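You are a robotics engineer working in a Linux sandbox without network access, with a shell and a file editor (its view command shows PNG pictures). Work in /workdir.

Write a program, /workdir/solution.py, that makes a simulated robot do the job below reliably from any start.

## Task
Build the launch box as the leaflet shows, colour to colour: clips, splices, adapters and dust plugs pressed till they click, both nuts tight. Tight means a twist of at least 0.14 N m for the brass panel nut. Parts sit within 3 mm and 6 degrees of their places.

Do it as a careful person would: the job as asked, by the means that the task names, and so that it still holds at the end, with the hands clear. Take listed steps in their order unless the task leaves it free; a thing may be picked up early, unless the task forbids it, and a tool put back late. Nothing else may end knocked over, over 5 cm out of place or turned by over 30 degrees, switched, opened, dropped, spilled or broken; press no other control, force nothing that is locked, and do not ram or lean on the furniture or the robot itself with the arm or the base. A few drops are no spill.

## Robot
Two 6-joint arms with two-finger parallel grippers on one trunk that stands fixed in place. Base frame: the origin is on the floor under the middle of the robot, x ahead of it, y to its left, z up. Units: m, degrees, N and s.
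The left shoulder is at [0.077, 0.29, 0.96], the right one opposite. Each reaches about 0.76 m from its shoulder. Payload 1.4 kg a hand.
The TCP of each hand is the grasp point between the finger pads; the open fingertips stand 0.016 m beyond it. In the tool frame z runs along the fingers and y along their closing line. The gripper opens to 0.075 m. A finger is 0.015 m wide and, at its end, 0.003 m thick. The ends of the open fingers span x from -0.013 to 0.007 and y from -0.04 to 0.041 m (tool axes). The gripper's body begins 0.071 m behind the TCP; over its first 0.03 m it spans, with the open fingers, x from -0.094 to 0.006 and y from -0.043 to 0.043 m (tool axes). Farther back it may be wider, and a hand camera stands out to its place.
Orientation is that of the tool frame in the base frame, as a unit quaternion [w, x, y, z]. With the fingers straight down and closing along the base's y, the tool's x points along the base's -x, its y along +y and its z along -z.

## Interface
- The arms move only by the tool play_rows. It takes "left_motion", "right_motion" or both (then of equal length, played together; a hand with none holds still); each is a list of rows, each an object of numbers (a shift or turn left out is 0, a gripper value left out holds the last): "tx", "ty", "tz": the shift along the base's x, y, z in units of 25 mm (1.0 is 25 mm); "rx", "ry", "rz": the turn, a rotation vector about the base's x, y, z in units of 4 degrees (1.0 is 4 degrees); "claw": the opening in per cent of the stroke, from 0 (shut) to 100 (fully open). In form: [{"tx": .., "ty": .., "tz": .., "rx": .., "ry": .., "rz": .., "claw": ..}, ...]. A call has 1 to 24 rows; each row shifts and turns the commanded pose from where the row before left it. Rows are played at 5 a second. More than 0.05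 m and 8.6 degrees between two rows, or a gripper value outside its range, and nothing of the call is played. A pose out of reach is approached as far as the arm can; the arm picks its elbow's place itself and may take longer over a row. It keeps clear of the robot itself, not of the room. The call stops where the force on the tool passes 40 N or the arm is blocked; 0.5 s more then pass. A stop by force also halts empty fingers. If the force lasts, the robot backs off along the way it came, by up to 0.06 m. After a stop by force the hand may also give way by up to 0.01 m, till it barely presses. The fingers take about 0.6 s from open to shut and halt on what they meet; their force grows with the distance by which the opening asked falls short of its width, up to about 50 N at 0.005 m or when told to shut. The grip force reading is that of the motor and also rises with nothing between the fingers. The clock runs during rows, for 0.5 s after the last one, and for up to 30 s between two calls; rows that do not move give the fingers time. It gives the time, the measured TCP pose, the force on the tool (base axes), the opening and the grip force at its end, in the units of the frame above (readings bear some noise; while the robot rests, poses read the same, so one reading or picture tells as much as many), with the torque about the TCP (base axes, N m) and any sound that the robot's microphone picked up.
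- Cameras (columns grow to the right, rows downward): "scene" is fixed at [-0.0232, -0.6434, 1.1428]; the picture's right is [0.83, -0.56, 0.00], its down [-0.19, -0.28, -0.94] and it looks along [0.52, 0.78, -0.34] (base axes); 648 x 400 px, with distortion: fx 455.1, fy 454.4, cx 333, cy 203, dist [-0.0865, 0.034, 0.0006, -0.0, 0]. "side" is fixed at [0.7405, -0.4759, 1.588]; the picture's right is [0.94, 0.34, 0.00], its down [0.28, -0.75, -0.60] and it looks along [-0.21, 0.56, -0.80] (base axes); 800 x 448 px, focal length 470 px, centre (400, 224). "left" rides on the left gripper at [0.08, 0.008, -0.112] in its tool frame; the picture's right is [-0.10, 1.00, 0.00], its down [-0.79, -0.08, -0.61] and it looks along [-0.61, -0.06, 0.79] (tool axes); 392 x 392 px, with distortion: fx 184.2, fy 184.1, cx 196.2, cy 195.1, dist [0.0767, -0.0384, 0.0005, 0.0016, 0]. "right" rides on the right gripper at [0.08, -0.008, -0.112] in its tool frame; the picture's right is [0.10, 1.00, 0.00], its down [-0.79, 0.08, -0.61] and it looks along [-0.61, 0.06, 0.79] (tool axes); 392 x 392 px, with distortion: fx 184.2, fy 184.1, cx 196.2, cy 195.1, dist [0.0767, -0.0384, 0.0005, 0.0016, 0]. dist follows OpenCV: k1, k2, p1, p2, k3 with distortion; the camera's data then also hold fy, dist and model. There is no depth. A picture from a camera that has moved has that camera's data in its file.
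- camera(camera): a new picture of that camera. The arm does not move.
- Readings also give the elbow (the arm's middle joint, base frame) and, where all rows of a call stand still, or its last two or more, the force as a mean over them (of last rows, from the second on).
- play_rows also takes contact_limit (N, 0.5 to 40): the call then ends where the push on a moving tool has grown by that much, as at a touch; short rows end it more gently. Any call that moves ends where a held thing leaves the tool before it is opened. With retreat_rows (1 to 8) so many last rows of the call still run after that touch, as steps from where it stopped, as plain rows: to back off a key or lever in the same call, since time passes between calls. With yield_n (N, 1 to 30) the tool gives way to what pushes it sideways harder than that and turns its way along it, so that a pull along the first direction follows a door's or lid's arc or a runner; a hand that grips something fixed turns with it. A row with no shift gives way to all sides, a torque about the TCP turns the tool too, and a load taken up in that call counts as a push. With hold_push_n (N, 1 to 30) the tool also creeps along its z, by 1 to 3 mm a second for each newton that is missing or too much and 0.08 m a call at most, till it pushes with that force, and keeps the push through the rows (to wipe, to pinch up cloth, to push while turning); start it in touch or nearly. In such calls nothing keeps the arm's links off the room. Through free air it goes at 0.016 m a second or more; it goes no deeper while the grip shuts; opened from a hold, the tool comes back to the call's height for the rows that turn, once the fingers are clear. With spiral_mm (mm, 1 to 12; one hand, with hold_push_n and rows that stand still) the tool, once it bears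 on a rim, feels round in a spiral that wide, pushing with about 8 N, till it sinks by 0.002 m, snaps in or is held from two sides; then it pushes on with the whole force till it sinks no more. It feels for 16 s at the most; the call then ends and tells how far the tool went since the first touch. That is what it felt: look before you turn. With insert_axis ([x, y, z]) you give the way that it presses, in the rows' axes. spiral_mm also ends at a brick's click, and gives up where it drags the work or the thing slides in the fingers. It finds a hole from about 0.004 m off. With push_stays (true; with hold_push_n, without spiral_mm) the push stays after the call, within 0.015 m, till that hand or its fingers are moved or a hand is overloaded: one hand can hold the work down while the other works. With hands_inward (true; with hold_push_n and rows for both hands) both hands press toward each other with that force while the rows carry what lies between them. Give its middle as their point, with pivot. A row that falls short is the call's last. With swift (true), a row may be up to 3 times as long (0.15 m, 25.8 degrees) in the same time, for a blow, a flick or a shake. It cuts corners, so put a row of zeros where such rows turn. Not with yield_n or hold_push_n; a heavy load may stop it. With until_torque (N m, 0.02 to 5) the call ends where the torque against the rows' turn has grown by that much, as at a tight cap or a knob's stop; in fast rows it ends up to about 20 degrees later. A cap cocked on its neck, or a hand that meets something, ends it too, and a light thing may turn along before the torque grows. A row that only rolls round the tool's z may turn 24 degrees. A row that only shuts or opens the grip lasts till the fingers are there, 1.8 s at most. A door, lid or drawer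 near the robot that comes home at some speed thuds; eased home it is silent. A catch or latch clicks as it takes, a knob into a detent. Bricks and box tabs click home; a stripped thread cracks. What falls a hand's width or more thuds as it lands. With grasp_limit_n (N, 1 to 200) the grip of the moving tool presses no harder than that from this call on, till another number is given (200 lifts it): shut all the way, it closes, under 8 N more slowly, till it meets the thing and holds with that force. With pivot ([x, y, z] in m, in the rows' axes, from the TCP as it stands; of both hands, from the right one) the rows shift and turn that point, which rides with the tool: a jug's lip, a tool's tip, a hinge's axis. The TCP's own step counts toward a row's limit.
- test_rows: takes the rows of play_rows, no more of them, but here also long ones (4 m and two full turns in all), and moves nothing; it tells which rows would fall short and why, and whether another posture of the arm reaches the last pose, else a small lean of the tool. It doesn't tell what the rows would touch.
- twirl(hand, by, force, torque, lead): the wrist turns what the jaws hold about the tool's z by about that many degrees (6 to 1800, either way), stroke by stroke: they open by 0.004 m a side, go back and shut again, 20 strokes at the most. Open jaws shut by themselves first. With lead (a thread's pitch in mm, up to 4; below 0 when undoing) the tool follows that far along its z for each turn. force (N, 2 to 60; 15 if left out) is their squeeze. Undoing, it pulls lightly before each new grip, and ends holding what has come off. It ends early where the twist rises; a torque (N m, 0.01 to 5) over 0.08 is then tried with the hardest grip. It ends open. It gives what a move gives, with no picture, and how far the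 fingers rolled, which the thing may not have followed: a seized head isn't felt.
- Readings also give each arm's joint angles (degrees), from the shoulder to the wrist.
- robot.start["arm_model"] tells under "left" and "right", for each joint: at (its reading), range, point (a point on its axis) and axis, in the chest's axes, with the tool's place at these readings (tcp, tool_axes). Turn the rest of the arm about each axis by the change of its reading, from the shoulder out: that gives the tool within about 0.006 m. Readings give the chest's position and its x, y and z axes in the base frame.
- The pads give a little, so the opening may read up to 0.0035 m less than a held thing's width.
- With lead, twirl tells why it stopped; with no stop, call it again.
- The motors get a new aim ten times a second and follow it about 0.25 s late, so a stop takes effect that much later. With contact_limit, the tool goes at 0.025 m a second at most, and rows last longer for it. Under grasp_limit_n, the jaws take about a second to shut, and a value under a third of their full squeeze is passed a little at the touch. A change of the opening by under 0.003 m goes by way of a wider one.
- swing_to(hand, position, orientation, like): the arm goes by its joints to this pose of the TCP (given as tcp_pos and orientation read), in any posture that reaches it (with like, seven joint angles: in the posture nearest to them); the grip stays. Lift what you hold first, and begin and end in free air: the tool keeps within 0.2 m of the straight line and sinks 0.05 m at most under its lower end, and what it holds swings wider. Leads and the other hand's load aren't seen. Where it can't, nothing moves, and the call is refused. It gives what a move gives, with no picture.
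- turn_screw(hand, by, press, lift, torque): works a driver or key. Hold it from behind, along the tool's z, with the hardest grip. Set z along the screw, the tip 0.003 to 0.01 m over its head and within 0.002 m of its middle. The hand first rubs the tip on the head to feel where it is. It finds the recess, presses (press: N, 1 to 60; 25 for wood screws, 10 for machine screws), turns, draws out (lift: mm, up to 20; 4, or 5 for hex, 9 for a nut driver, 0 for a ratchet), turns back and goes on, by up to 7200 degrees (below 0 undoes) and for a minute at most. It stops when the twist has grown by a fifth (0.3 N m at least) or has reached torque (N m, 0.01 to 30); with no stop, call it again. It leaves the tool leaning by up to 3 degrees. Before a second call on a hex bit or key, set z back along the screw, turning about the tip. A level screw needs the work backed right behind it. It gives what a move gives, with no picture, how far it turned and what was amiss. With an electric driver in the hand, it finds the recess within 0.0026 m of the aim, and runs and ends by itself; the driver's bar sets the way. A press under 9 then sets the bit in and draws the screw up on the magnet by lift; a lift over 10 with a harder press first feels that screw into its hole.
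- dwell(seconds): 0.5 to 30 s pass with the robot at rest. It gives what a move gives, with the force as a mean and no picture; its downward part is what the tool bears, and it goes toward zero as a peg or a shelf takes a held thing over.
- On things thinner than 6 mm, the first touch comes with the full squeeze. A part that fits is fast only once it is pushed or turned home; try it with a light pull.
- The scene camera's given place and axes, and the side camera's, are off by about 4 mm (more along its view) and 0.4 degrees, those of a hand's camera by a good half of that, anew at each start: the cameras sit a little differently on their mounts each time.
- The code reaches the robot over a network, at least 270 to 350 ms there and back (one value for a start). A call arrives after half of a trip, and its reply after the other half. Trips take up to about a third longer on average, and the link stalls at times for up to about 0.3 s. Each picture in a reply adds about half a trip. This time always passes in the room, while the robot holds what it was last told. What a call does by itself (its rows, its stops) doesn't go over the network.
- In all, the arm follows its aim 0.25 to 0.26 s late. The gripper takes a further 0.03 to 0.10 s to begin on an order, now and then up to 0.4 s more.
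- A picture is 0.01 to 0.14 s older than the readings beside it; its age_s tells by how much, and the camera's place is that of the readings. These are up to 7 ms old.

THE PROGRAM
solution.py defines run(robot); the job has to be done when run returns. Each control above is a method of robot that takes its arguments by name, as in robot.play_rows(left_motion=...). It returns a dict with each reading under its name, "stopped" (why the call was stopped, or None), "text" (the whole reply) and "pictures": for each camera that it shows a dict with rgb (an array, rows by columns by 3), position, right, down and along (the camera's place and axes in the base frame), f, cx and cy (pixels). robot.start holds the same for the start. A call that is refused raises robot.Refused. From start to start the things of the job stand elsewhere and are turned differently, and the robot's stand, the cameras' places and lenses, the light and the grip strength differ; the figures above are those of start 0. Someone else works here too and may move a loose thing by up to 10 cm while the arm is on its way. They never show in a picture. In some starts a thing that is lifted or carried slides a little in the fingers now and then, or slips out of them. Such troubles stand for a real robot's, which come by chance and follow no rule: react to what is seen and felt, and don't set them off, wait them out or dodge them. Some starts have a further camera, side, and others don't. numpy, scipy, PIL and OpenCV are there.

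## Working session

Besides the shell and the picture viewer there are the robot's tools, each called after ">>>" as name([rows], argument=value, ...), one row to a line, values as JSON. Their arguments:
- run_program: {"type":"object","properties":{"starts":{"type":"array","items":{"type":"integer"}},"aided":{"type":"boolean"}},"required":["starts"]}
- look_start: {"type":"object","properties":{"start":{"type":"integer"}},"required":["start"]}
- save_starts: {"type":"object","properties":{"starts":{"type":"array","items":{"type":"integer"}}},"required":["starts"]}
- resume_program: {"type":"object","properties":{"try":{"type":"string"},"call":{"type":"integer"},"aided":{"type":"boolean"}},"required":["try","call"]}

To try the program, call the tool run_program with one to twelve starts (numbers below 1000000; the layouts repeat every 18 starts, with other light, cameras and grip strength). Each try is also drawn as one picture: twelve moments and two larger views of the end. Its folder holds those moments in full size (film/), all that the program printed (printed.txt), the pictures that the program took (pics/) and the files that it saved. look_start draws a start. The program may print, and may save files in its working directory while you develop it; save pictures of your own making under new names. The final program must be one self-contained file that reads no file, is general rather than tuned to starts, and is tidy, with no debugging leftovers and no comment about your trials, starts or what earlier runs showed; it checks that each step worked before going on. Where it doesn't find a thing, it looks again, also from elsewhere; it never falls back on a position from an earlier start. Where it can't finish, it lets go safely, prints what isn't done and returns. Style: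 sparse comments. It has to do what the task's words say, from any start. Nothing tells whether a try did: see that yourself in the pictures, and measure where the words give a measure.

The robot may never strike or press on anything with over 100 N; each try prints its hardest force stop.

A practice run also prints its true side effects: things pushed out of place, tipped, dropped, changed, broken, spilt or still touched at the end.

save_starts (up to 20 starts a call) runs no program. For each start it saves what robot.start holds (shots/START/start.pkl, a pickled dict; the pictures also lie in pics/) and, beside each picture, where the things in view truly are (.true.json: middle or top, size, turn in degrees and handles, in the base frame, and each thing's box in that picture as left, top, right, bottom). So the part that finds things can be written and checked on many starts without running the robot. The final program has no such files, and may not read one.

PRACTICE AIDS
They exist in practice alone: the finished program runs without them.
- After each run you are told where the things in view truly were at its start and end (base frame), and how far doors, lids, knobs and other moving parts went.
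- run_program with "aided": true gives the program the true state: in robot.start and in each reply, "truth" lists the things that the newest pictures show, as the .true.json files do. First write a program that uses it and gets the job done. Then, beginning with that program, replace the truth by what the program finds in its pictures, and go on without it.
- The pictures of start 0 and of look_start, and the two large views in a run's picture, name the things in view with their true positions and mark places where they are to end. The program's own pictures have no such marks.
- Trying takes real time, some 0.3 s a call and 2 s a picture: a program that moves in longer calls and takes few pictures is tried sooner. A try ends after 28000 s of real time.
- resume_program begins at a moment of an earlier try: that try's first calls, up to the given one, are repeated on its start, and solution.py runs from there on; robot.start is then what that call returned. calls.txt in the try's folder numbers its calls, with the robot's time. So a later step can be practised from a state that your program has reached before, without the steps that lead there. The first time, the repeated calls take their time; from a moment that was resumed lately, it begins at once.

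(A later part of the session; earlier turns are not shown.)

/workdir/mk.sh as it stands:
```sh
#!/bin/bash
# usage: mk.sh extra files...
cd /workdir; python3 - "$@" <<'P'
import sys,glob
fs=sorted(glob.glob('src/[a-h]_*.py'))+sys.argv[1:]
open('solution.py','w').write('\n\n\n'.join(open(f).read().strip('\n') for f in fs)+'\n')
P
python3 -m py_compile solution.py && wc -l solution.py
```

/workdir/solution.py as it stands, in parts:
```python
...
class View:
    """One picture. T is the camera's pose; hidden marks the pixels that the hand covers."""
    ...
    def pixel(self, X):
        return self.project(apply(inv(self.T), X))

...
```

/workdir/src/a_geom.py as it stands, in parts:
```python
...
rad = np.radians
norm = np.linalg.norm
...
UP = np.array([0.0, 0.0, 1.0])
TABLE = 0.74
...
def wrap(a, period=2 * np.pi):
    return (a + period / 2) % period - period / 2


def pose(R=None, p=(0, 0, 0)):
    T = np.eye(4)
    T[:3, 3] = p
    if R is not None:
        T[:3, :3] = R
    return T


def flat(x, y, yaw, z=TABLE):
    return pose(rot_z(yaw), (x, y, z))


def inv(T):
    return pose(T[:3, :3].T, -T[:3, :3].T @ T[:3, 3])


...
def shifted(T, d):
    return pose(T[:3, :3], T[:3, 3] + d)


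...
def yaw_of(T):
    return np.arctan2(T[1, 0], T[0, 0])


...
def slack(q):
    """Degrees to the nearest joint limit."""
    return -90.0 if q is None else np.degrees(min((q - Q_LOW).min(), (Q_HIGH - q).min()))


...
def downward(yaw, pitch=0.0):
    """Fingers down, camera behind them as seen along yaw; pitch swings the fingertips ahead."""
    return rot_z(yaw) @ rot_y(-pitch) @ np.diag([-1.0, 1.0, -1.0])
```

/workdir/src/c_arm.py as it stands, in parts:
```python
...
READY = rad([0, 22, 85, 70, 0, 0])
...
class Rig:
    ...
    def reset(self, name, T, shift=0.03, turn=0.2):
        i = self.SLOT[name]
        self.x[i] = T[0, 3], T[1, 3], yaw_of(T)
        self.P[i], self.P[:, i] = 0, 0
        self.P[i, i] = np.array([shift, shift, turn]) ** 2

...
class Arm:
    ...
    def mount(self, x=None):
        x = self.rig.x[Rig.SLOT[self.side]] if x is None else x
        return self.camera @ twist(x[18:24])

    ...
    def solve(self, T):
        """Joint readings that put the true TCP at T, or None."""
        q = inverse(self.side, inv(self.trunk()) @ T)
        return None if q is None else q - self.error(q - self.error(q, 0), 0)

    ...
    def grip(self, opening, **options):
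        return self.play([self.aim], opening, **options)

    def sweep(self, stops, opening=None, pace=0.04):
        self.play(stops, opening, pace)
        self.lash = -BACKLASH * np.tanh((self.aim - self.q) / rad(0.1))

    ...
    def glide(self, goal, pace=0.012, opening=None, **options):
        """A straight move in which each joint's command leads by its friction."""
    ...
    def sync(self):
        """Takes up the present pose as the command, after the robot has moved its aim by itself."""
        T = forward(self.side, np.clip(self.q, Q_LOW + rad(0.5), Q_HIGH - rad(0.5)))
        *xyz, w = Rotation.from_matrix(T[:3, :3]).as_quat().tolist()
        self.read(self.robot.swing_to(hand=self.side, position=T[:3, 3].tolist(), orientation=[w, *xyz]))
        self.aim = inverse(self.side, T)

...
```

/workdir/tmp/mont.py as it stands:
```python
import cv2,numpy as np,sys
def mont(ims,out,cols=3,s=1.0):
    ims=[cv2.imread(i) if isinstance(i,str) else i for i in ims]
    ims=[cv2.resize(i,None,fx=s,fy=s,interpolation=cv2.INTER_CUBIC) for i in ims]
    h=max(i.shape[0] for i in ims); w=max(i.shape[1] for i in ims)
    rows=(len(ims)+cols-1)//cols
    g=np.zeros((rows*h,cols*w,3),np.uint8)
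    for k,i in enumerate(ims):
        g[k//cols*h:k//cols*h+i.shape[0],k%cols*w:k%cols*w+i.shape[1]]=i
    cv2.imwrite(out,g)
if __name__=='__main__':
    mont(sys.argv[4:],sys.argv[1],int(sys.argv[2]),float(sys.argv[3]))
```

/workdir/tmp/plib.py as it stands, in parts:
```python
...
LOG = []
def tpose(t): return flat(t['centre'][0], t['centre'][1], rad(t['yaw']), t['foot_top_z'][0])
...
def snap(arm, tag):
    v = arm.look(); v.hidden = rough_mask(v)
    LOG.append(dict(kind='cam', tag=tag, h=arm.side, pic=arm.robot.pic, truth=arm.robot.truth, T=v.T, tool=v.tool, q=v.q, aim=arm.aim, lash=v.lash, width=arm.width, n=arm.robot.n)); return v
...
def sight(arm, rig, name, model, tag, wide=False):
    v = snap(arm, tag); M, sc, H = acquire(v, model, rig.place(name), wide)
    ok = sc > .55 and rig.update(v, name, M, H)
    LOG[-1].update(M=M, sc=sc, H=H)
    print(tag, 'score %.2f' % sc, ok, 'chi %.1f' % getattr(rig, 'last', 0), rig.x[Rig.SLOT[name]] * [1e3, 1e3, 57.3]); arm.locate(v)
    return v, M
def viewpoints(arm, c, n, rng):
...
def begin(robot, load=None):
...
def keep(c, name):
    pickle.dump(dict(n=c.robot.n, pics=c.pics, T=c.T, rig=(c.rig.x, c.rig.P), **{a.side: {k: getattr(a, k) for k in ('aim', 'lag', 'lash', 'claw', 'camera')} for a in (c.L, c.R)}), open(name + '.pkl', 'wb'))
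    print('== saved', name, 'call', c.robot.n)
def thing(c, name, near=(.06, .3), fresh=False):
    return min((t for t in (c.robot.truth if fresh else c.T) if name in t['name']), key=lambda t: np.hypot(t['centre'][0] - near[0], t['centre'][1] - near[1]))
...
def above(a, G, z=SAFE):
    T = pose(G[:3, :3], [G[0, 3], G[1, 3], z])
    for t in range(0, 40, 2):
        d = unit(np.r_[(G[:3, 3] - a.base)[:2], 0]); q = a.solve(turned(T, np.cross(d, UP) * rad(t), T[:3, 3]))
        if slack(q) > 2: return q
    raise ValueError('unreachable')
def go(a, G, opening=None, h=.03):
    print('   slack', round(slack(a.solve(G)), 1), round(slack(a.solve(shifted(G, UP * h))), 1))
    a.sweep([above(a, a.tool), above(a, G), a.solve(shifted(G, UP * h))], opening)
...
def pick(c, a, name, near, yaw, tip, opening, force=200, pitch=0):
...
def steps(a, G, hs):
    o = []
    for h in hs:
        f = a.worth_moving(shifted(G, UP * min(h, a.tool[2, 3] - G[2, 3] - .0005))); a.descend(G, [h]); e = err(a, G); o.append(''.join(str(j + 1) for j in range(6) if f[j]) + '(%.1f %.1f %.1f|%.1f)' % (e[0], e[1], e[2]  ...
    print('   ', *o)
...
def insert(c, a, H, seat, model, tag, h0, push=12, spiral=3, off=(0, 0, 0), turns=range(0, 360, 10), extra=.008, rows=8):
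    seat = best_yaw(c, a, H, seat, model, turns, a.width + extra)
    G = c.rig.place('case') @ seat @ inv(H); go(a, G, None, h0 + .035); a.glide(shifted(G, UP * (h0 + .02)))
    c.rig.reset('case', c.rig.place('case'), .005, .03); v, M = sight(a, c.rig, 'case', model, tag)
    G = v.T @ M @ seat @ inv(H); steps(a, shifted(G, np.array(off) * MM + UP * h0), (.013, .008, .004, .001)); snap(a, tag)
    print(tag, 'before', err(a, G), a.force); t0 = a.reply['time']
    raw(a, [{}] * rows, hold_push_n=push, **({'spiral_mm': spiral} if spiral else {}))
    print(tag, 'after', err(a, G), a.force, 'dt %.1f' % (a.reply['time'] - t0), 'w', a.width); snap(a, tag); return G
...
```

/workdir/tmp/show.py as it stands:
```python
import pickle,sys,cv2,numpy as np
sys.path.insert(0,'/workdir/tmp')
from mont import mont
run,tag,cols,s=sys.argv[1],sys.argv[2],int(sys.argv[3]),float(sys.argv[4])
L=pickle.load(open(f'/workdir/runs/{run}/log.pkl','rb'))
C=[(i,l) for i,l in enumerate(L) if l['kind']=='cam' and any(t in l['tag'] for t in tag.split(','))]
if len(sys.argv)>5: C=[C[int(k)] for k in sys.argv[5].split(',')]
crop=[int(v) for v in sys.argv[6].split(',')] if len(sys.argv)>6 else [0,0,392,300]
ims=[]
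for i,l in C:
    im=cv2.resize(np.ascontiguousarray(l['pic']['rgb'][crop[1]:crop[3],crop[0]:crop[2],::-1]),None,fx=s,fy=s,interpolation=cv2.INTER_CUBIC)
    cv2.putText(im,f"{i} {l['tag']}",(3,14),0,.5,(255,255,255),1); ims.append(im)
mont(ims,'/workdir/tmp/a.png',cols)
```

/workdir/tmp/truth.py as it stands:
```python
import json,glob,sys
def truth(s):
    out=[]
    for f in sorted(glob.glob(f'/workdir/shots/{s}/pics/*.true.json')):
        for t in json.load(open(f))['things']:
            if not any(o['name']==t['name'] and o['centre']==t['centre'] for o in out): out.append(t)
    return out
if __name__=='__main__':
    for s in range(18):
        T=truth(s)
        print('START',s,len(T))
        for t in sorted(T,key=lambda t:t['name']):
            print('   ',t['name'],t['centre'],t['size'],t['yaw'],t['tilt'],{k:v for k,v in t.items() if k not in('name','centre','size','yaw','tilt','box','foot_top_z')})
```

```bash
cd /workdir; ls start0/pics shots shots/15/pics runs runs/010_start15; cat tmp/p3.py tmp/p4.py tmp/p5.py tmp/p7.py; python3 -c "
import sys; sys.path.insert(0,'tmp')
from truth import truth
for t in truth(15): print(t)
"
```

```text
runs:
002_start1
003_start0
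004_start0
004_start11
004_start5
005_start0
005_start12
005_start13
005_start17
005_start3
005_start9
006_start0
006_start15
007_start15
008_start15
009_start15
010_start15
011_start12
011_start9
012_start9
013_start12
014_start12

runs/010_start15:
cal.pkl
calls.txt
clips.pkl
film
film.png
log.pkl
pics
printed.txt
solution.py
splices.pkl
spools.pkl

shots:
0
1
10
11
12
13
14
15
16
17
2
3
4
5
6
7
8
9

shots/15/pics:
000_left.json
000_left.png
000_left.true.json
000_right.json
000_right.png
000_right.true.json
000_scene.json
000_scene.png
000_scene.true.json
000_side.json
000_side.png
000_side.true.json

start0/pics:
000_left.json
000_left.png
000_right.json
000_right.png
000_scene.json
000_scene.png
000_side.json
000_side.png
def run(robot):
    c = begin(robot, '/workdir/runs/007_start15/cal.pkl'); L, R, rig = c.L, c.R, c.rig
    def say(tag): print('%-14s' % tag, 'pos', err(L, G), 'F', L.force, 'aim-q', deg(L.aim - L.q), 't', L.reply['time'])
    try:
        G = pose(downward(0), [.36, .37, TABLE + TIP])
        for test in 'ABCDEF':
            go(L, G, 0, .05); L.glide(shifted(G, UP * .02)); L.settle(shifted(G, UP * (.015 if test in 'ABC' else .003)), .6); say(test + ' start')
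            if test in 'AB':
                for n in (3, 5, 10): raw(L, [{}] * n, hold_push_n=6 if test == 'A' else 15); say('push %d' % n)
                raw(L, [{}] * 2); say('still')
            if test == 'C':
                raw(L, [{'tz': -.2}] * 6, contact_limit=4); say('contact'); raw(L, [{}] * 2); say('still')
            if test == 'D':
                for k in range(6): raw(L, [{'tz': -.12}, {}, {}]); say('over %d' % (3 * k + 3))
                raw(L, [{'tz': .72}]); say('back')
            if test == 'E':
                raw(L, [{}] * 5, hold_push_n=15, spiral_mm=3); say('spiral'); raw(L, [{}] * 2); say('still')
            if test == 'F':
                raw(L, [{}] * 8, hold_push_n=15, push_stays=True); say('stays'); raw(L, [{}] * 2); say('still'); L.read(c.robot.dwell(seconds=1)); say('dwell')
            raw(L, [{'tz': .6}] * 2); say('up 30'); raw(L, [{'tz': -.3}] * 2); say('down 15'); raw(L, [{'tz': .3}] * 2); say('up 15')
            resync(L); say('resync'); L.play([L.aim + rad([2, -2, -2, 2, 2, 2])]); say('+--+++'); L.play([L.aim - rad([4, -1, -1, 4, 4, 4]) * [1, 2, 2, 1, 1, 1]]); say('-++---')
    finally:
        pickle.dump(LOG, open('log.pkl', 'wb'))
def run(robot):
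    c = begin(robot, '/workdir/runs/007_start15/cal.pkl'); L, R, rig = c.L, c.R, c.rig
    try:
        for colour in ('yellow', 'orange'):
            H = pick(c, L, colour + ' launch', (0, 0), lambda P: rad(20), .016, .075, 20)
            G = insert(c, L, H, seat_at(*HUBS[colour], 3.3), c.case, 'spool', .025, 6, 0, rows=15)
            leave(L, .008, G); tell(c, colour + ' launch', G[:2, 3])
        keep(c, 'spools')
        for k, (near, off) in enumerate((((.402, .301), 0), ((.319, .253), 1.5))):
            H = pick(c, L, 'splice', near, lambda P: wrap(yaw_of(P), np.pi), .0035, .02, 30)
            G = insert(c, L, H, seat_at(*CRADLES[k], 14.2), c.case, 'splice', .006, 15, 3 * k, (off, 0, 0), (0, 180))
            leave(L, .008, G); tell(c, 'splice', G[:2, 3])
        keep(c, 'splices')
    finally:
        pickle.dump(LOG, open('log.pkl', 'wb'))
def run(robot):
    c = begin(robot); L, R, rig = c.L, c.R, c.rig; rng = np.random.default_rng(0)
    W = tpose(thing(c, 'launch case')); rig.reset('case', W, .0005, .005)
    try:
        R.sweep([READY + rad([-40, 0, 0, 0, 0, 0])])
        for q in viewpoints(L, W[:3, 3], 10, rng):
            L.sweep([q]); sight(L, rig, 'case', c.case, 'cal', True)
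        print(deg(rig.x[:18]), rig.x[18:21] * 1e3, rig.x[48:54] * 1e3); keep(c, 'cal')
        for colour in ('yellow', 'orange'):
            H = pick(c, L, colour + ' launch', (0, 0), lambda P: rad(20), .016, .075, 20)
            G = insert(c, L, H, seat_at(*HUBS[colour], 4), c.case, 'spool', .025, 8, 3)
            leave(L, .008, G); tell(c, colour + ' launch', G[:2, 3])
        keep(c, 'spools')
        for colour, near, off in (('yellow', (.612, .353), 0), ('orange', (.628, .209), 1.5)):
            fetch(c, L, 'clip', near, .003, .045, (.40, .42))
            H = pick(c, L, 'clip', (.40, .42), lambda P: rad(20), .003, .045, 40)
            G = insert(c, L, H, seat_at(*HUBS[colour], 30), c.case, 'clip', .009, 15, 3, (off, 0, 0))
            leave(L, .008, G); tell(c, 'clip', G[:2, 3])
        keep(c, 'clips')
        for k, (near, off) in enumerate((((.402, .301), 0), ((.319, .253), 1.5))):
            H = pick(c, L, 'splice', near, lambda P: wrap(yaw_of(P), np.pi) + np.pi * (k == 0), .0015, .02, 30)
            G = insert(c, L, H, seat_at(*CRADLES[k], 16.5), c.case, 'splice', .004, 15, 3 * k, (0, off, 0), (0, 180))
            leave(L, .008, G); tell(c, 'splice', G[:2, 3])
        keep(c, 'splices')
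    finally:
        pickle.dump(LOG, open('log.pkl', 'wb'))
def close(a, p, azs, tag):
    for az in azs:
        Rm = downward(rad(az), rad(42)); e = p + np.array([-.045 * np.cos(rad(az)), -.045 * np.sin(rad(az)), .066]); G = pose(Rm, e - Rm @ a.mount()[:3, 3])
        if slack(a.solve(G)) < 3 or slack(a.solve(shifted(G, UP * .04))) < 3: print('no', az); continue
        a.sweep([a.solve(shifted(G, UP * .04)), a.solve(G)], 0); snap(a, tag)
def run(robot):
    c = begin(robot); L, R, rig = c.L, c.R, c.rig; rng = np.random.default_rng(0)
    W = tpose(thing(c, 'launch case')); rig.reset('case', W, .0005, .005); L.sync(); R.sync()
    try:
        L.sweep([READY + rad([40, 0, 0, 0, 0, 0])])
        for q in viewpoints(R, W[:3, 3], 8, rng):
            R.sweep([q]); sight(R, rig, 'case', c.case, 'cal', True)
        R.sweep([READY]); snap(R, 'x'); S = np.array([.40, -.47, TABLE])
        for i, (name, near, tip, op) in enumerate((('blue panel', (.392, -.314), .015, .03), ('green dust', (.448, -.388), .012, .025), ('nut', (.39, -.401), .009, .04), ('clip', (.434, -.196), .003, .04), ('splice', (.413, -.03), .002, .02))):
            def yaw(P): return wrap(yaw_of(P), np.pi) if name not in ('nut', 'clip') else 0
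            H = pick(c, R, name, near, yaw, tip, op, 20); to = np.array([.47, -.47, TABLE]) if i == 0 else to
            G = flat(*to[:2], yaw_of(R.tool @ H) - yaw_of(R.tool) + np.pi - .3) @ inv(H); go(R, G); steps(R, G, (.012, .005, .0005)); R.grip(op); R.glide(shifted(R.tool, UP * .05))
            close(R, to, (-55, -17, 20, 50), 'near ' + name); c.T = c.robot.truth + c.T
            H = pick(c, R, name, to[:2], yaw, .005 if tip > .005 else .002, op, 20, rad(-33)); P = R.tool @ H
            G = turned(R.tool, R.tool[:3, 1] * -rad(83), P[:3, 3]); lie = np.array([.55, -.47 + .03 * i, TABLE])
            mid = H[:3, 3] + H[:3, 2] * .008; G[:3, 3] = lie + UP * .014 - G[:3, :3] @ mid; R.sweep([R.solve(shifted(G, UP * .06))]); snap(R, 'held ' + name); R.glide(shifted(G, UP * .005)); R.grip(op); R.glide(shifted(R.tool, UP * .05))
            close(R, lie, (-40, 0, 35), 'lie ' + name); c.T = [t for t in robot.start['truth']]
    finally:
        pickle.dump(LOG, open('log.pkl', 'wb'))
{'name': 'launch case', 'centre': [0.505, 0.21, 0.769], 'size': [0.206, 0.136, 0.058], 'yaw': -90.0, 'tilt': 0, 'foot_top_z': [0.74, 0.798], 'box': [60, 203, 131, 250]}
{'name': 'yellow launch spool', 'centre': [0.364, 0.502, 0.753], 'size': [0.056, 0.056, 0.026], 'yaw': 94.0, 'tilt': 0, 'foot_top_z': [0.74, 0.766], 'box': [201, 162, 226, 188]}
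{'name': 'orange launch spool', 'centre': [0.427, 0.421, 0.753], 'size': [0.056, 0.056, 0.026], 'yaw': -104.0, 'tilt': 0, 'foot_top_z': [0.74, 0.766], 'box': [172, 187, 194, 210]}
{'name': 'port panel', 'centre': [0.583, 0.519, 0.754], 'size': [0.198, 0.128, 0.029], 'yaw': 86.0, 'tilt': 0, 'foot_top_z': [0.74, 0.769], 'box': [190, 218, 259, 249]}
{'name': 'hub clip', 'centre': [0.612, 0.353, 0.746], 'size': [0.024, 0.024, 0.012], 'yaw': 66.0, 'tilt': 0, 'foot_top_z': [0.74, 0.752], 'box': [169, 240, 177, 248]}
{'name': 'hub clip', 'centre': [0.628, 0.209, 0.746], 'size': [0.024, 0.024, 0.012], 'yaw': 122.0, 'tilt': 0, 'foot_top_z': [0.74, 0.752]}
{'name': 'mechanical splice', 'centre': [0.319, 0.253, 0.743], 'size': [0.038, 0.006, 0.007], 'yaw': -99.0, 'tilt': 0, 'foot_top_z': [0.74, 0.747], 'box': [95, 164, 113, 168]}
{'name': 'mechanical splice', 'centre': [0.402, 0.301, 0.743], 'size': [0.038, 0.006, 0.007], 'yaw': 118.0, 'tilt': 0, 'foot_top_z': [0.74, 0.747], 'box': [130, 188, 142, 197]}
{'name': 'brass panel nut', 'centre': [0.663, -0.111, 0.749], 'size': [0.022, 0.022, 0.018], 'yaw': 24.0, 'tilt': 0, 'foot_top_z': [0.74, 0.758], 'box': [43, 259, 52, 266]}
{'name': 'brass panel nut', 'centre': [0.611, 0.102, 0.749], 'size': [0.022, 0.022, 0.018], 'yaw': -66.0, 'tilt': 0, 'foot_top_z': [0.74, 0.758]}
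{'name': 'blue panel adapter', 'centre': [0.394, -0.157, 0.753], 'size': [0.022, 0.011, 0.026], 'yaw': -127.0, 'tilt': 0, 'foot_top_z': [0.74, 0.766]}
{'name': 'blue dust plug', 'centre': [0.618, 0.295, 0.75], 'size': [0.013, 0.011, 0.021], 'yaw': 28.0, 'tilt': 0, 'foot_top_z': [0.74, 0.761]}
{'name': 'green panel adapter', 'centre': [0.37, 0.232, 0.753], 'size': [0.022, 0.011, 0.026], 'yaw': -18.0, 'tilt': 0, 'foot_top_z': [0.74, 0.766], 'box': [98, 182, 108, 192]}
{'name': 'green dust plug', 'centre': [0.372, -0.055, 0.75], 'size': [0.013, 0.011, 0.021], 'yaw': 126.0, 'tilt': 0, 'foot_top_z': [0.74, 0.761], 'box': [-6, 192, 4, 201]}
{'name': 'beige panel adapter', 'centre': [0.5, -0.031, 0.759], 'size': [0.022, 0.011, 0.026], 'yaw': 1.0, 'tilt': 0, 'foot_top_z': [0.746, 0.772], 'box': [31, 227, 43, 237]}
{'name': 'beige dust plug', 'centre': [0.567, 0.368, 0.75], 'size': [0.013, 0.011, 0.021], 'yaw': -141.0, 'tilt': 0, 'foot_top_z': [0.74, 0.761], 'box': [171, 232, 177, 239]}
```

View /workdir/start0/pics/000_side.png

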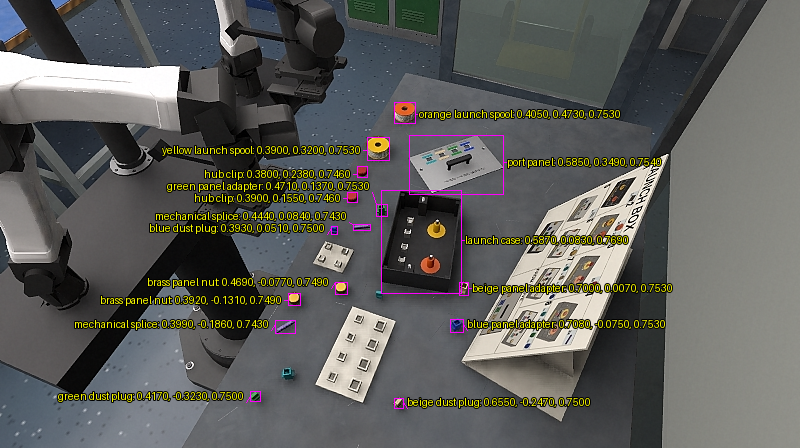

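```bash
cd /workdir; python3 - <<'P'
import pickle,glob,cv2,numpy as np,sys
sys.path.insert(0,'tmp')
from mont import mont
out=[]
for f in sorted(glob.glob('runs/*/log.pkl')):
    try: L=pickle.load(open(f,'rb'))
    except Exception as e: print(f,e); continue
    for i,l in enumerate(L):
        if l.get('kind')!='cam' or not l.get('truth'): continue
        for t in l['truth']:
            if 'port panel' in t['name'] and 'box' in t:
                b=t['box']; p=l['pic']
                d=np.linalg.norm(np.array(p['position'])-t['centre'])
                if b[0]>0 and b[2]<392 and b[1]>-20 and b[3]<260: out.append((d,f,i,b,p['rgb']))
out.sort(key=lambda o:o[0])
print([(round(o[0],2),o[1],o[2]) for o in out[:12]])
ims=[]
for o in out[:6]:
    b=o[3]; cx,cy=(b[0]+b[2])//2,(b[1]+b[3])//2; x0=max(0,min(cx-100,192)); y0=max(0,cy-80)
    ims.append(cv2.resize(np.ascontiguousarray(o[4][y0:y0+160,x0:x0+200,::-1]),None,fx=2.6,fy=2.6,interpolation=cv2.INTER_CUBIC))
mont(ims,'tmp/a.png',3)
P
ls pics | head
```

```text
[]Traceback (most recent call last):
  File "<stdin>", line 21, in <module>
  File "/workdir/tmp/mont.py", line 5, in mont
    h=max(i.shape[0] for i in ims); w=max(i.shape[1] for i in ims)
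ValueError: max() iterable argument is empty
```

View /workdir/tmp/a.png

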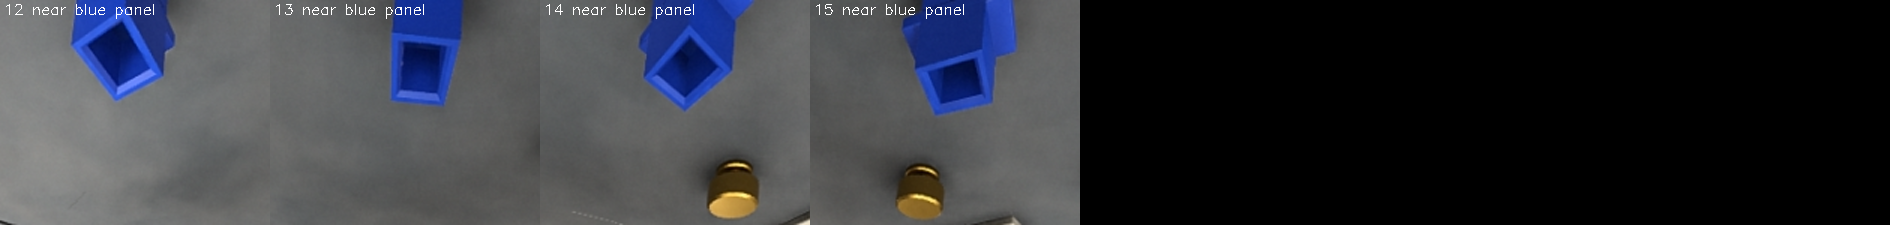

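```bash
cd /workdir; python3 -c "
import sys; sys.path.insert(0,'tmp')
from truth import truth
for t in truth(12): print(t['name'],t['centre'],t['yaw'],t['tilt'])
"
cat > tmp/p7.py <<'P'
def close(a, p, azs, tag, aheads=(.072, .10)):
    for n, az in enumerate(azs):
        d = aheads[n % len(aheads)]
        Rm = downward(rad(az), rad(42)); e = p + np.array([-d * np.cos(rad(az)), -d * np.sin(rad(az)), .074]); G = pose(Rm, e - Rm @ a.mount()[:3, 3])
        if slack(a.solve(G)) < 3 or slack(a.solve(shifted(G, UP * .04))) < 3: print('no', az); continue
        a.sweep([above(a, a.tool, .84), a.solve(shifted(G, UP * .04))], .075); a.glide(G); snap(a, tag)
def run(robot):
    c = begin(robot); L, R, rig = c.L, c.R, c.rig; rng = np.random.default_rng(0)
    W = tpose(thing(c, 'launch case')); rig.reset('case', W, .0005, .005); L.sync(); R.sync()
    try:
        L.sweep([READY + rad([40, 0, 0, 0, 0, 0])])
        for q in viewpoints(R, W[:3, 3], 8, rng):
            R.sweep([q]); sight(R, rig, 'case', c.case, 'cal', True)
        R.sweep([READY]); snap(R, 'x'); keep(c, 'cal')
        for i, (name, near, tip, op) in enumerate((('blue panel', (.392, -.314), .015, .03), ('green dust', (.448, -.388), .012, .025), ('nut', (.39, -.401), .009, .04), ('clip', (.434, -.196), .003, .04), ('splice', (.413, -.03), .002, .02))):
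          try:
            def yaw(P): return wrap(yaw_of(P), np.pi) if name not in ('nut', 'clip') else 0
            H = pick(c, R, name, near, yaw, tip, op, 20); to = np.array([.47, -.47, TABLE])
            R.glide(shifted(R.tool, UP * .03)); snap(R, 'held ' + name)
            G = flat(*to[:2], yaw_of(R.tool @ H) - yaw_of(R.tool) + np.pi - .3) @ inv(H); go(R, G); steps(R, G, (.012, .005, .0005)); R.grip(op); R.glide(shifted(R.tool, UP * .05))
            close(R, to, (-65, -45, -17, -17, 15, 35, 60), 'near ' + name); c.T = c.robot.truth + c.T
            H = pick(c, R, name, to[:2], yaw, .009 if tip > .005 else .003, op, 20); P = R.tool @ H
            mid = H[:3, 3] + H[:3, 2] * .008; lie = np.array([.60, -.49 + .035 * i, TABLE])
            Rm = downward(-.3, rad(58)); G = pose(Rm, lie + UP * .024 - Rm @ mid)
            R.sweep([above(R, R.tool), R.solve(shifted(G, UP * .06))]); snap(R, 'held ' + name); R.glide(G); R.grip(op); R.glide(shifted(R.tool, UP * .05)); snap(R, 'x')
            t = thing(c, name, lie[:2], True); print('lying', t); p = np.r_[t['centre'][:2], TABLE]
            close(R, p, (-55, -20, 10, 40), 'lie ' + name, (.072,)); c.T = [t for t in robot.start['truth']]
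          except Exception as e:
            import traceback; traceback.print_exc(); R.sync(); R.grip(.075); R.sweep([READY])
    finally:
        pickle.dump(LOG, open('log.pkl', 'wb'))
P
./mk.sh tmp/plib.py tmp/p7.py
```

```text
launch case [0.543, -0.053, 0.769] -88.0 0
yellow launch spool [0.466, 0.258, 0.753] 67.0 0
orange launch spool [0.424, 0.153, 0.753] 1.0 0
port panel [0.631, 0.211, 0.754] -93.0 0
hub clip [0.434, -0.196, 0.746] 129.0 0
hub clip [0.656, -0.102, 0.746] -20.0 0
mechanical splice [0.413, -0.03, 0.743] -43.0 0
mechanical splice [0.638, -0.221, 0.743] -17.0 0
brass panel nut [0.526, -0.423, 0.749] -49.0 0
brass panel nut [0.39, -0.401, 0.749] -115.0 0
blue panel adapter [0.392, -0.314, 0.753] 48.0 0
blue dust plug [0.558, -0.21, 0.757] -172.0 5
green panel adapter [0.626, -0.295, 0.753] 11.0 0
green dust plug [0.448, -0.388, 0.75] -169.0 0
beige panel adapter [0.456, -0.271, 0.753] 38.0 0
beige dust plug [0.441, -0.329, 0.75] -41.0 0
958 solution.py
```

>>> run_program(starts=[12], aided=true)

```text
start 12: the program ran to its end; ended at 544 s after 376 calls; force stops 0; side effects: none; picture: runs/015_start12/film.png
truly, at the start (base frame, m): launch case middle [0.543, -0.053, 0.769], turned -88.0 degrees; yellow launch spool middle [0.466, 0.258, 0.753], turned 67.0 degrees; orange launch spool middle [0.424, 0.153, 0.753], turned 1.0 degrees; port panel middle [0.631, 0.211, 0.754], turned -93.0 degrees; hub clip middle [0.434, -0.196, 0.746], turned 129.0 degrees; hub clip middle [0.656, -0.102, 0.746], turned -20.0 degrees; mechanical splice middle [0.413, -0.03, 0.743], turned -43.0 degrees; mechanical splice middle [0.638, -0.221, 0.743], turned -17.0 degrees; brass panel nut middle [0.526, -0.423, 0.749],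 turned -49.0 degrees; brass panel nut middle [0.39, -0.401, 0.749], turned -115.0 degrees; blue panel adapter middle [0.392, -0.314, 0.753], turned 48.0 degrees; blue dust plug middle [0.558, -0.21, 0.757], turned -172.0 degrees; green panel adapter middle [0.626, -0.295, 0.753], turned 11.0 degrees; green dust plug middle [0.448, -0.388, 0.75], turned -169.0 degrees; beige panel adapter middle [0.456, -0.271, 0.753], turned 38.0 degrees; beige dust plug middle [0.441, -0.329, 0.75], turned -41.0 degrees
truly, at the end (base frame, m): launch case middle [0.543, -0.053, 0.769], turned -88.0 degrees; yellow launch spool middle [0.466, 0.258, 0.753], turned 67.0 degrees; orange launch spool middle [0.424, 0.153, 0.753], turned 1.0 degrees; port panel middle [0.631, 0.211, 0.754], turned -93.0 degrees; hub clip middle [0.62, -0.387, 0.746], turned 117.0 degrees; hub clip middle [0.656, -0.102, 0.746], turned -20.0 degrees; mechanical splice middle [0.621, -0.35, 0.743], turned -21.0 degrees; mechanical splice middle [0.638, -0.221, 0.743], turned -17.0 degrees; brass panel nut middle [0.526, -0.423, 0.749], turned -49.0 degrees; brass panel nut middle [0.591, -0.422, 0.751], turned -102.0 degrees; blue panel adapter middle [0.593, -0.489, 0.751], turned -19.0 degrees; blue dust plug middle [0.558, -0.21, 0.757], turned -172.0 degrees; green panel adapter middle [0.626, -0.295, 0.753], turned 11.0 degrees; green dust plug middle [0.59, -0.45, 0.746], turned -14.0 degrees; beige panel adapter middle [0.456, -0.271, 0.753], turned 38.0 degrees; beige dust plug middle [0.441, -0.329, 0.75], turned -42.0 degrees
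en dust [ 0.16 -0.11 -2.12  0.43  0.24 -0.21] width 0.0053 grip 22.4
   slack 34.2 29.4
    2456(1.1 -0.2 -0.4|0.8) 24(2.2 -0.6 0.0|0.8) 34(0.4 -0.3 -0.8|0.8)
   slack 34.6 28.1
    2345(1.2 0.5 0.6|1.2) 245(-0.3 -0.3 -0.3|0.8) 345(-1.3 1.2 -3.3|1.1) 45(-1.1 0.6 0.4|0.9) 245(2.7 -1.5 0.9|1.0)
picked green dust [-0.38 -0.87 -3.84  0.41 -0.18 -0.07] width 0.0098 grip 25.7
lying {'name': 'green dust plug', 'centre': [0.59, -0.45, 0.746], 'size': [0.013, 0.011, 0.021], 'yaw': -14.0, 'tilt': 93, 'foot_top_z': [0.739, 0.753]}
   slack 52.7 45.3
    2345(-0.7 -0.0 -1.7|0.5) 24(0.8 -0.4 -0.8|0.5) 24(1.0 -0.4 -0.1|0.5) 24(1.3 -0.5 -0.1|0.5) 2(-1.7 0.4 -2.0|1.1)
picked nut [-1.6   1.13 -2.23  0.99  0.84 -0.14] width 0.021 grip 16.3
   slack 33.7 29.0
    2456(2.9 -0.8 2.9|1.0) 2456(3.8 -1.5 2.3|1.1) 24(1.1 -0.2 0.0|0.7)
   slack 35.1 28.6
    245(-1.1 1.6 -1.0|1.3) 345(-1.1 0.3 -4.0|0.6) 24(0.0 -0.1 -1.3|0.6) 24(-0.0 -0.1 -1.0|0.6) 24(-0.1 -0.0 0.2|0.6)
picked nut [-1.79  0.13 -3.46  0.58  0.31 -0.15] width 0.021 grip 16.3
lying {'name': 'brass panel nut', 'centre': [0.597, -0.412, 0.75], 'size': [0.022, 0.022, 0.018], 'yaw': -112.0, 'tilt': 70, 'foot_top_z': [0.735, 0.766]}
   slack 47.1 40.4
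    234(0.6 0.0 -0.8|0.6) 24(1.5 0.2 -0.3|0.6) 24(0.2 -0.1 -2.0|0.7) 24(0.6 -0.0 -1.1|0.6) 24(0.5 -0.4 -0.4|0.6)
picked clip [ 0.7  -0.71 -3.55  0.09  0.65 -0.16] width 0.0231 grip 15.8
   slack 34.7 30.1
    2456(1.8 1.1 -0.8|0.6) 345(-0.4 -0.4 -4.3|0.3) 456(0.5 -0.0 -0.6|0.2)
   slack 36.1 29.7
    2456(4.2 -1.0 2.5|1.3) 245(3.3 -1.3 2.7|0.7) 34(-0.5 0.2 -2.0|0.6) 24(-1.7 1.0 -1.7|0.6) 245(1.1 -0.4 -0.5|0.7)
picked clip [-1.05 -0.08 -3.37  0.24 -0.15  0.1 ] width 0.0227 grip 15.6
lying {'name': 'hub clip', 'centre': [0.62, -0.387, 0.746], 'size': [0.024, 0.024, 0.012], 'yaw': 117.0, 'tilt': 0, 'foot_top_z': [0.74, 0.752]}
   slack 42.6 36.4
    2456(0.4 -0.2 -2.8|0.5) 345(1.6 0.7 -3.2|0.6) 25(-3.0 -1.7 -4.0|0.4) 456(0.7 -0.6 -2.2|0.6) 25(0.7 1.1 -0.9|0.8)
picked splice [ 0.73  1.27 -1.99  0.66 -0.39 -0.32] width 0.0056 grip 23.0
   slack 35.7 31.1
    2345(-3.1 2.9 -6.6|0.8) 45(1.2 -1.2 -0.5|1.1) 25(0.5 0.1 0.6|0.6)
   slack 35.6 29.2
    245(-0.7 0.1 -1.4|1.3) 246(4.5 -1.5 2.0|1.6) 345(-1.3 0.5 -4.0|1.2) 456(-0.6 0.1 -2.6|1.2) 46(2.5 -1.3 -0.5|1.6)
picked splice [ 3.36 -1.62 -1.28  0.36 -1.73 -0.3 ] width 0.0053 grip 22.1
lying {'name': 'mechanical splice', 'centre': [0.621, -0.35, 0.743], 'size': [0.038, 0.006, 0.007], 'yaw': -21.0, 'tilt': 0, 'foot_top_z': [0.74, 0.747]}
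```

```bash
cd /workdir; cat > tmp/crop.py <<'P'
import pickle,sys,cv2,numpy as np
sys.path.insert(0,'/workdir/tmp'); sys.path.insert(0,'/workdir')
from mont import mont
import solution as S
run,tags,cols,s,r=sys.argv[1],sys.argv[2].split(','),int(sys.argv[3]),float(sys.argv[4]),int(sys.argv[5])
L=pickle.load(open(f'/workdir/runs/{run}/log.pkl','rb'))
ims=[]
for i,l in enumerate(L):
    if not any(l['tag'].startswith(t) for t in tags): continue
    name=l['tag'].split(' ',1)[1]
    v=S.View(l['pic']); v.T=l['T']
    ts=[t for t in l['truth'] if name in t['name']]
    if not ts: continue
    t=min(ts,key=lambda t:np.linalg.norm(np.array(t['centre'])-v.T[:3,3]))
    u=v.pixel(np.array(t['centre']))
    im=cv2.getRectSubPix(np.ascontiguousarray(l['pic']['rgb'][...,::-1]),(2*r,2*r),(float(round(u[0]))+.5,float(round(u[1]))+.5))
    im=cv2.resize(cv2.rotate(im,cv2.ROTATE_180),None,fx=s,fy=s,interpolation=cv2.INTER_CUBIC)
    cv2.putText(im,f"{i}",(3,14),0,.5,(255,255,255),1); ims.append(im)
mont(ims,'/workdir/tmp/a.png',cols)
P
python3 tmp/crop.py 015_start12 "near blue,lie blue,near green,lie green" 6 3.4 42
```

```text
(no output)
```

View /workdir/tmp/a.png

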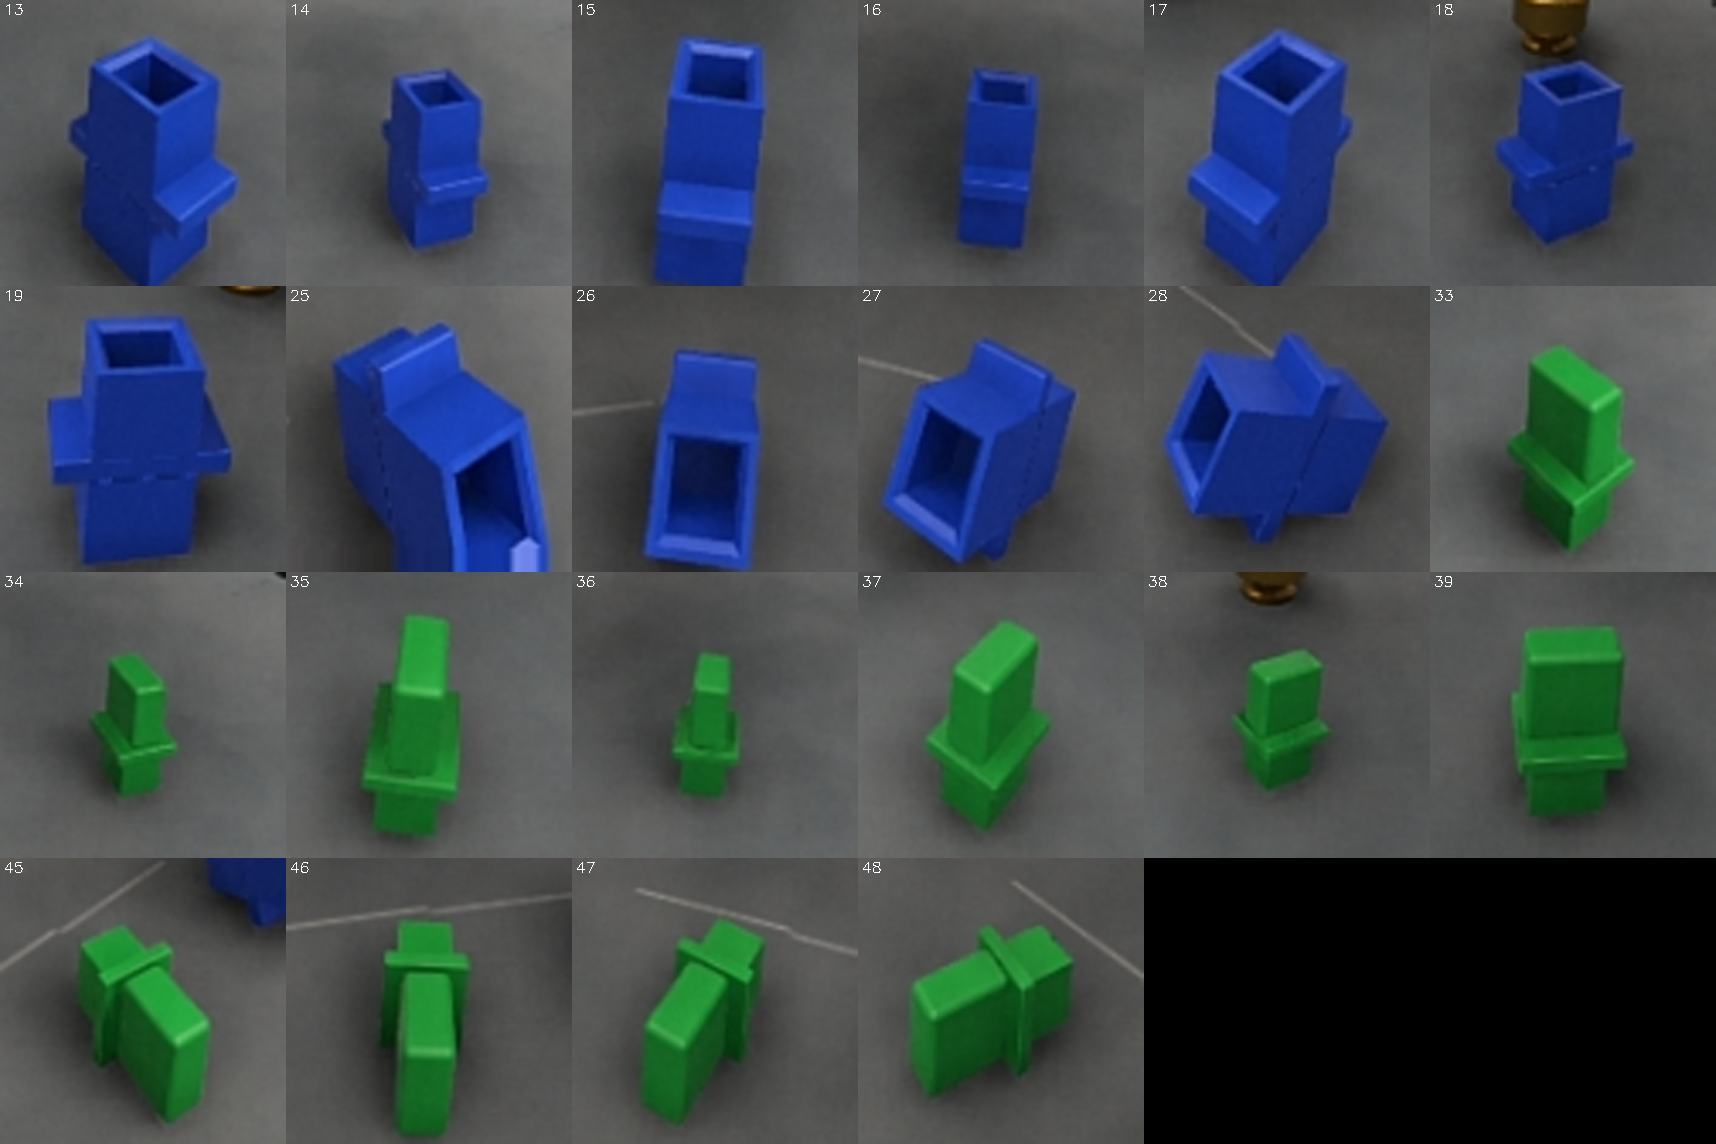

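```bash
cd /workdir; python3 tmp/crop.py 015_start12 "near nut,lie nut,near clip,near splice" 7 2.6 46
```

```text
(no output)
```

View /workdir/tmp/a.png

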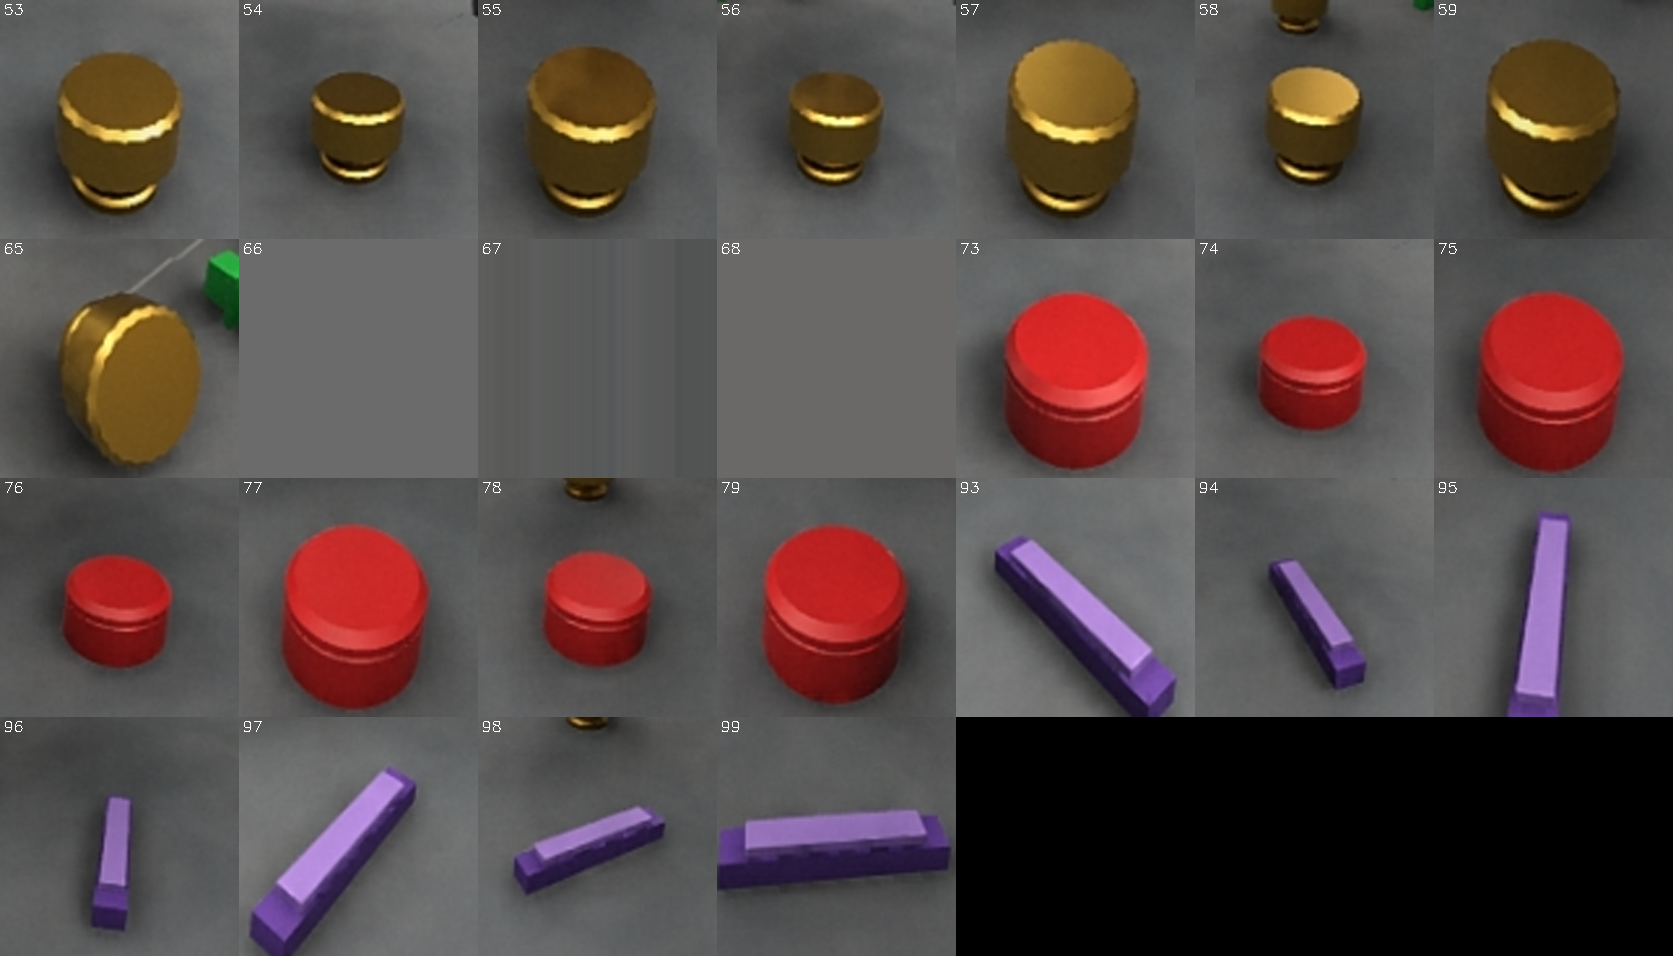

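```bash
cd /workdir; python3 tmp/show.py 015_start12 "held,shut" 5 2.2 0,1,2,3,4,5,6,7,8,9,10,11,12,13,14 110,120,282,260
```

```text
(no output)
```

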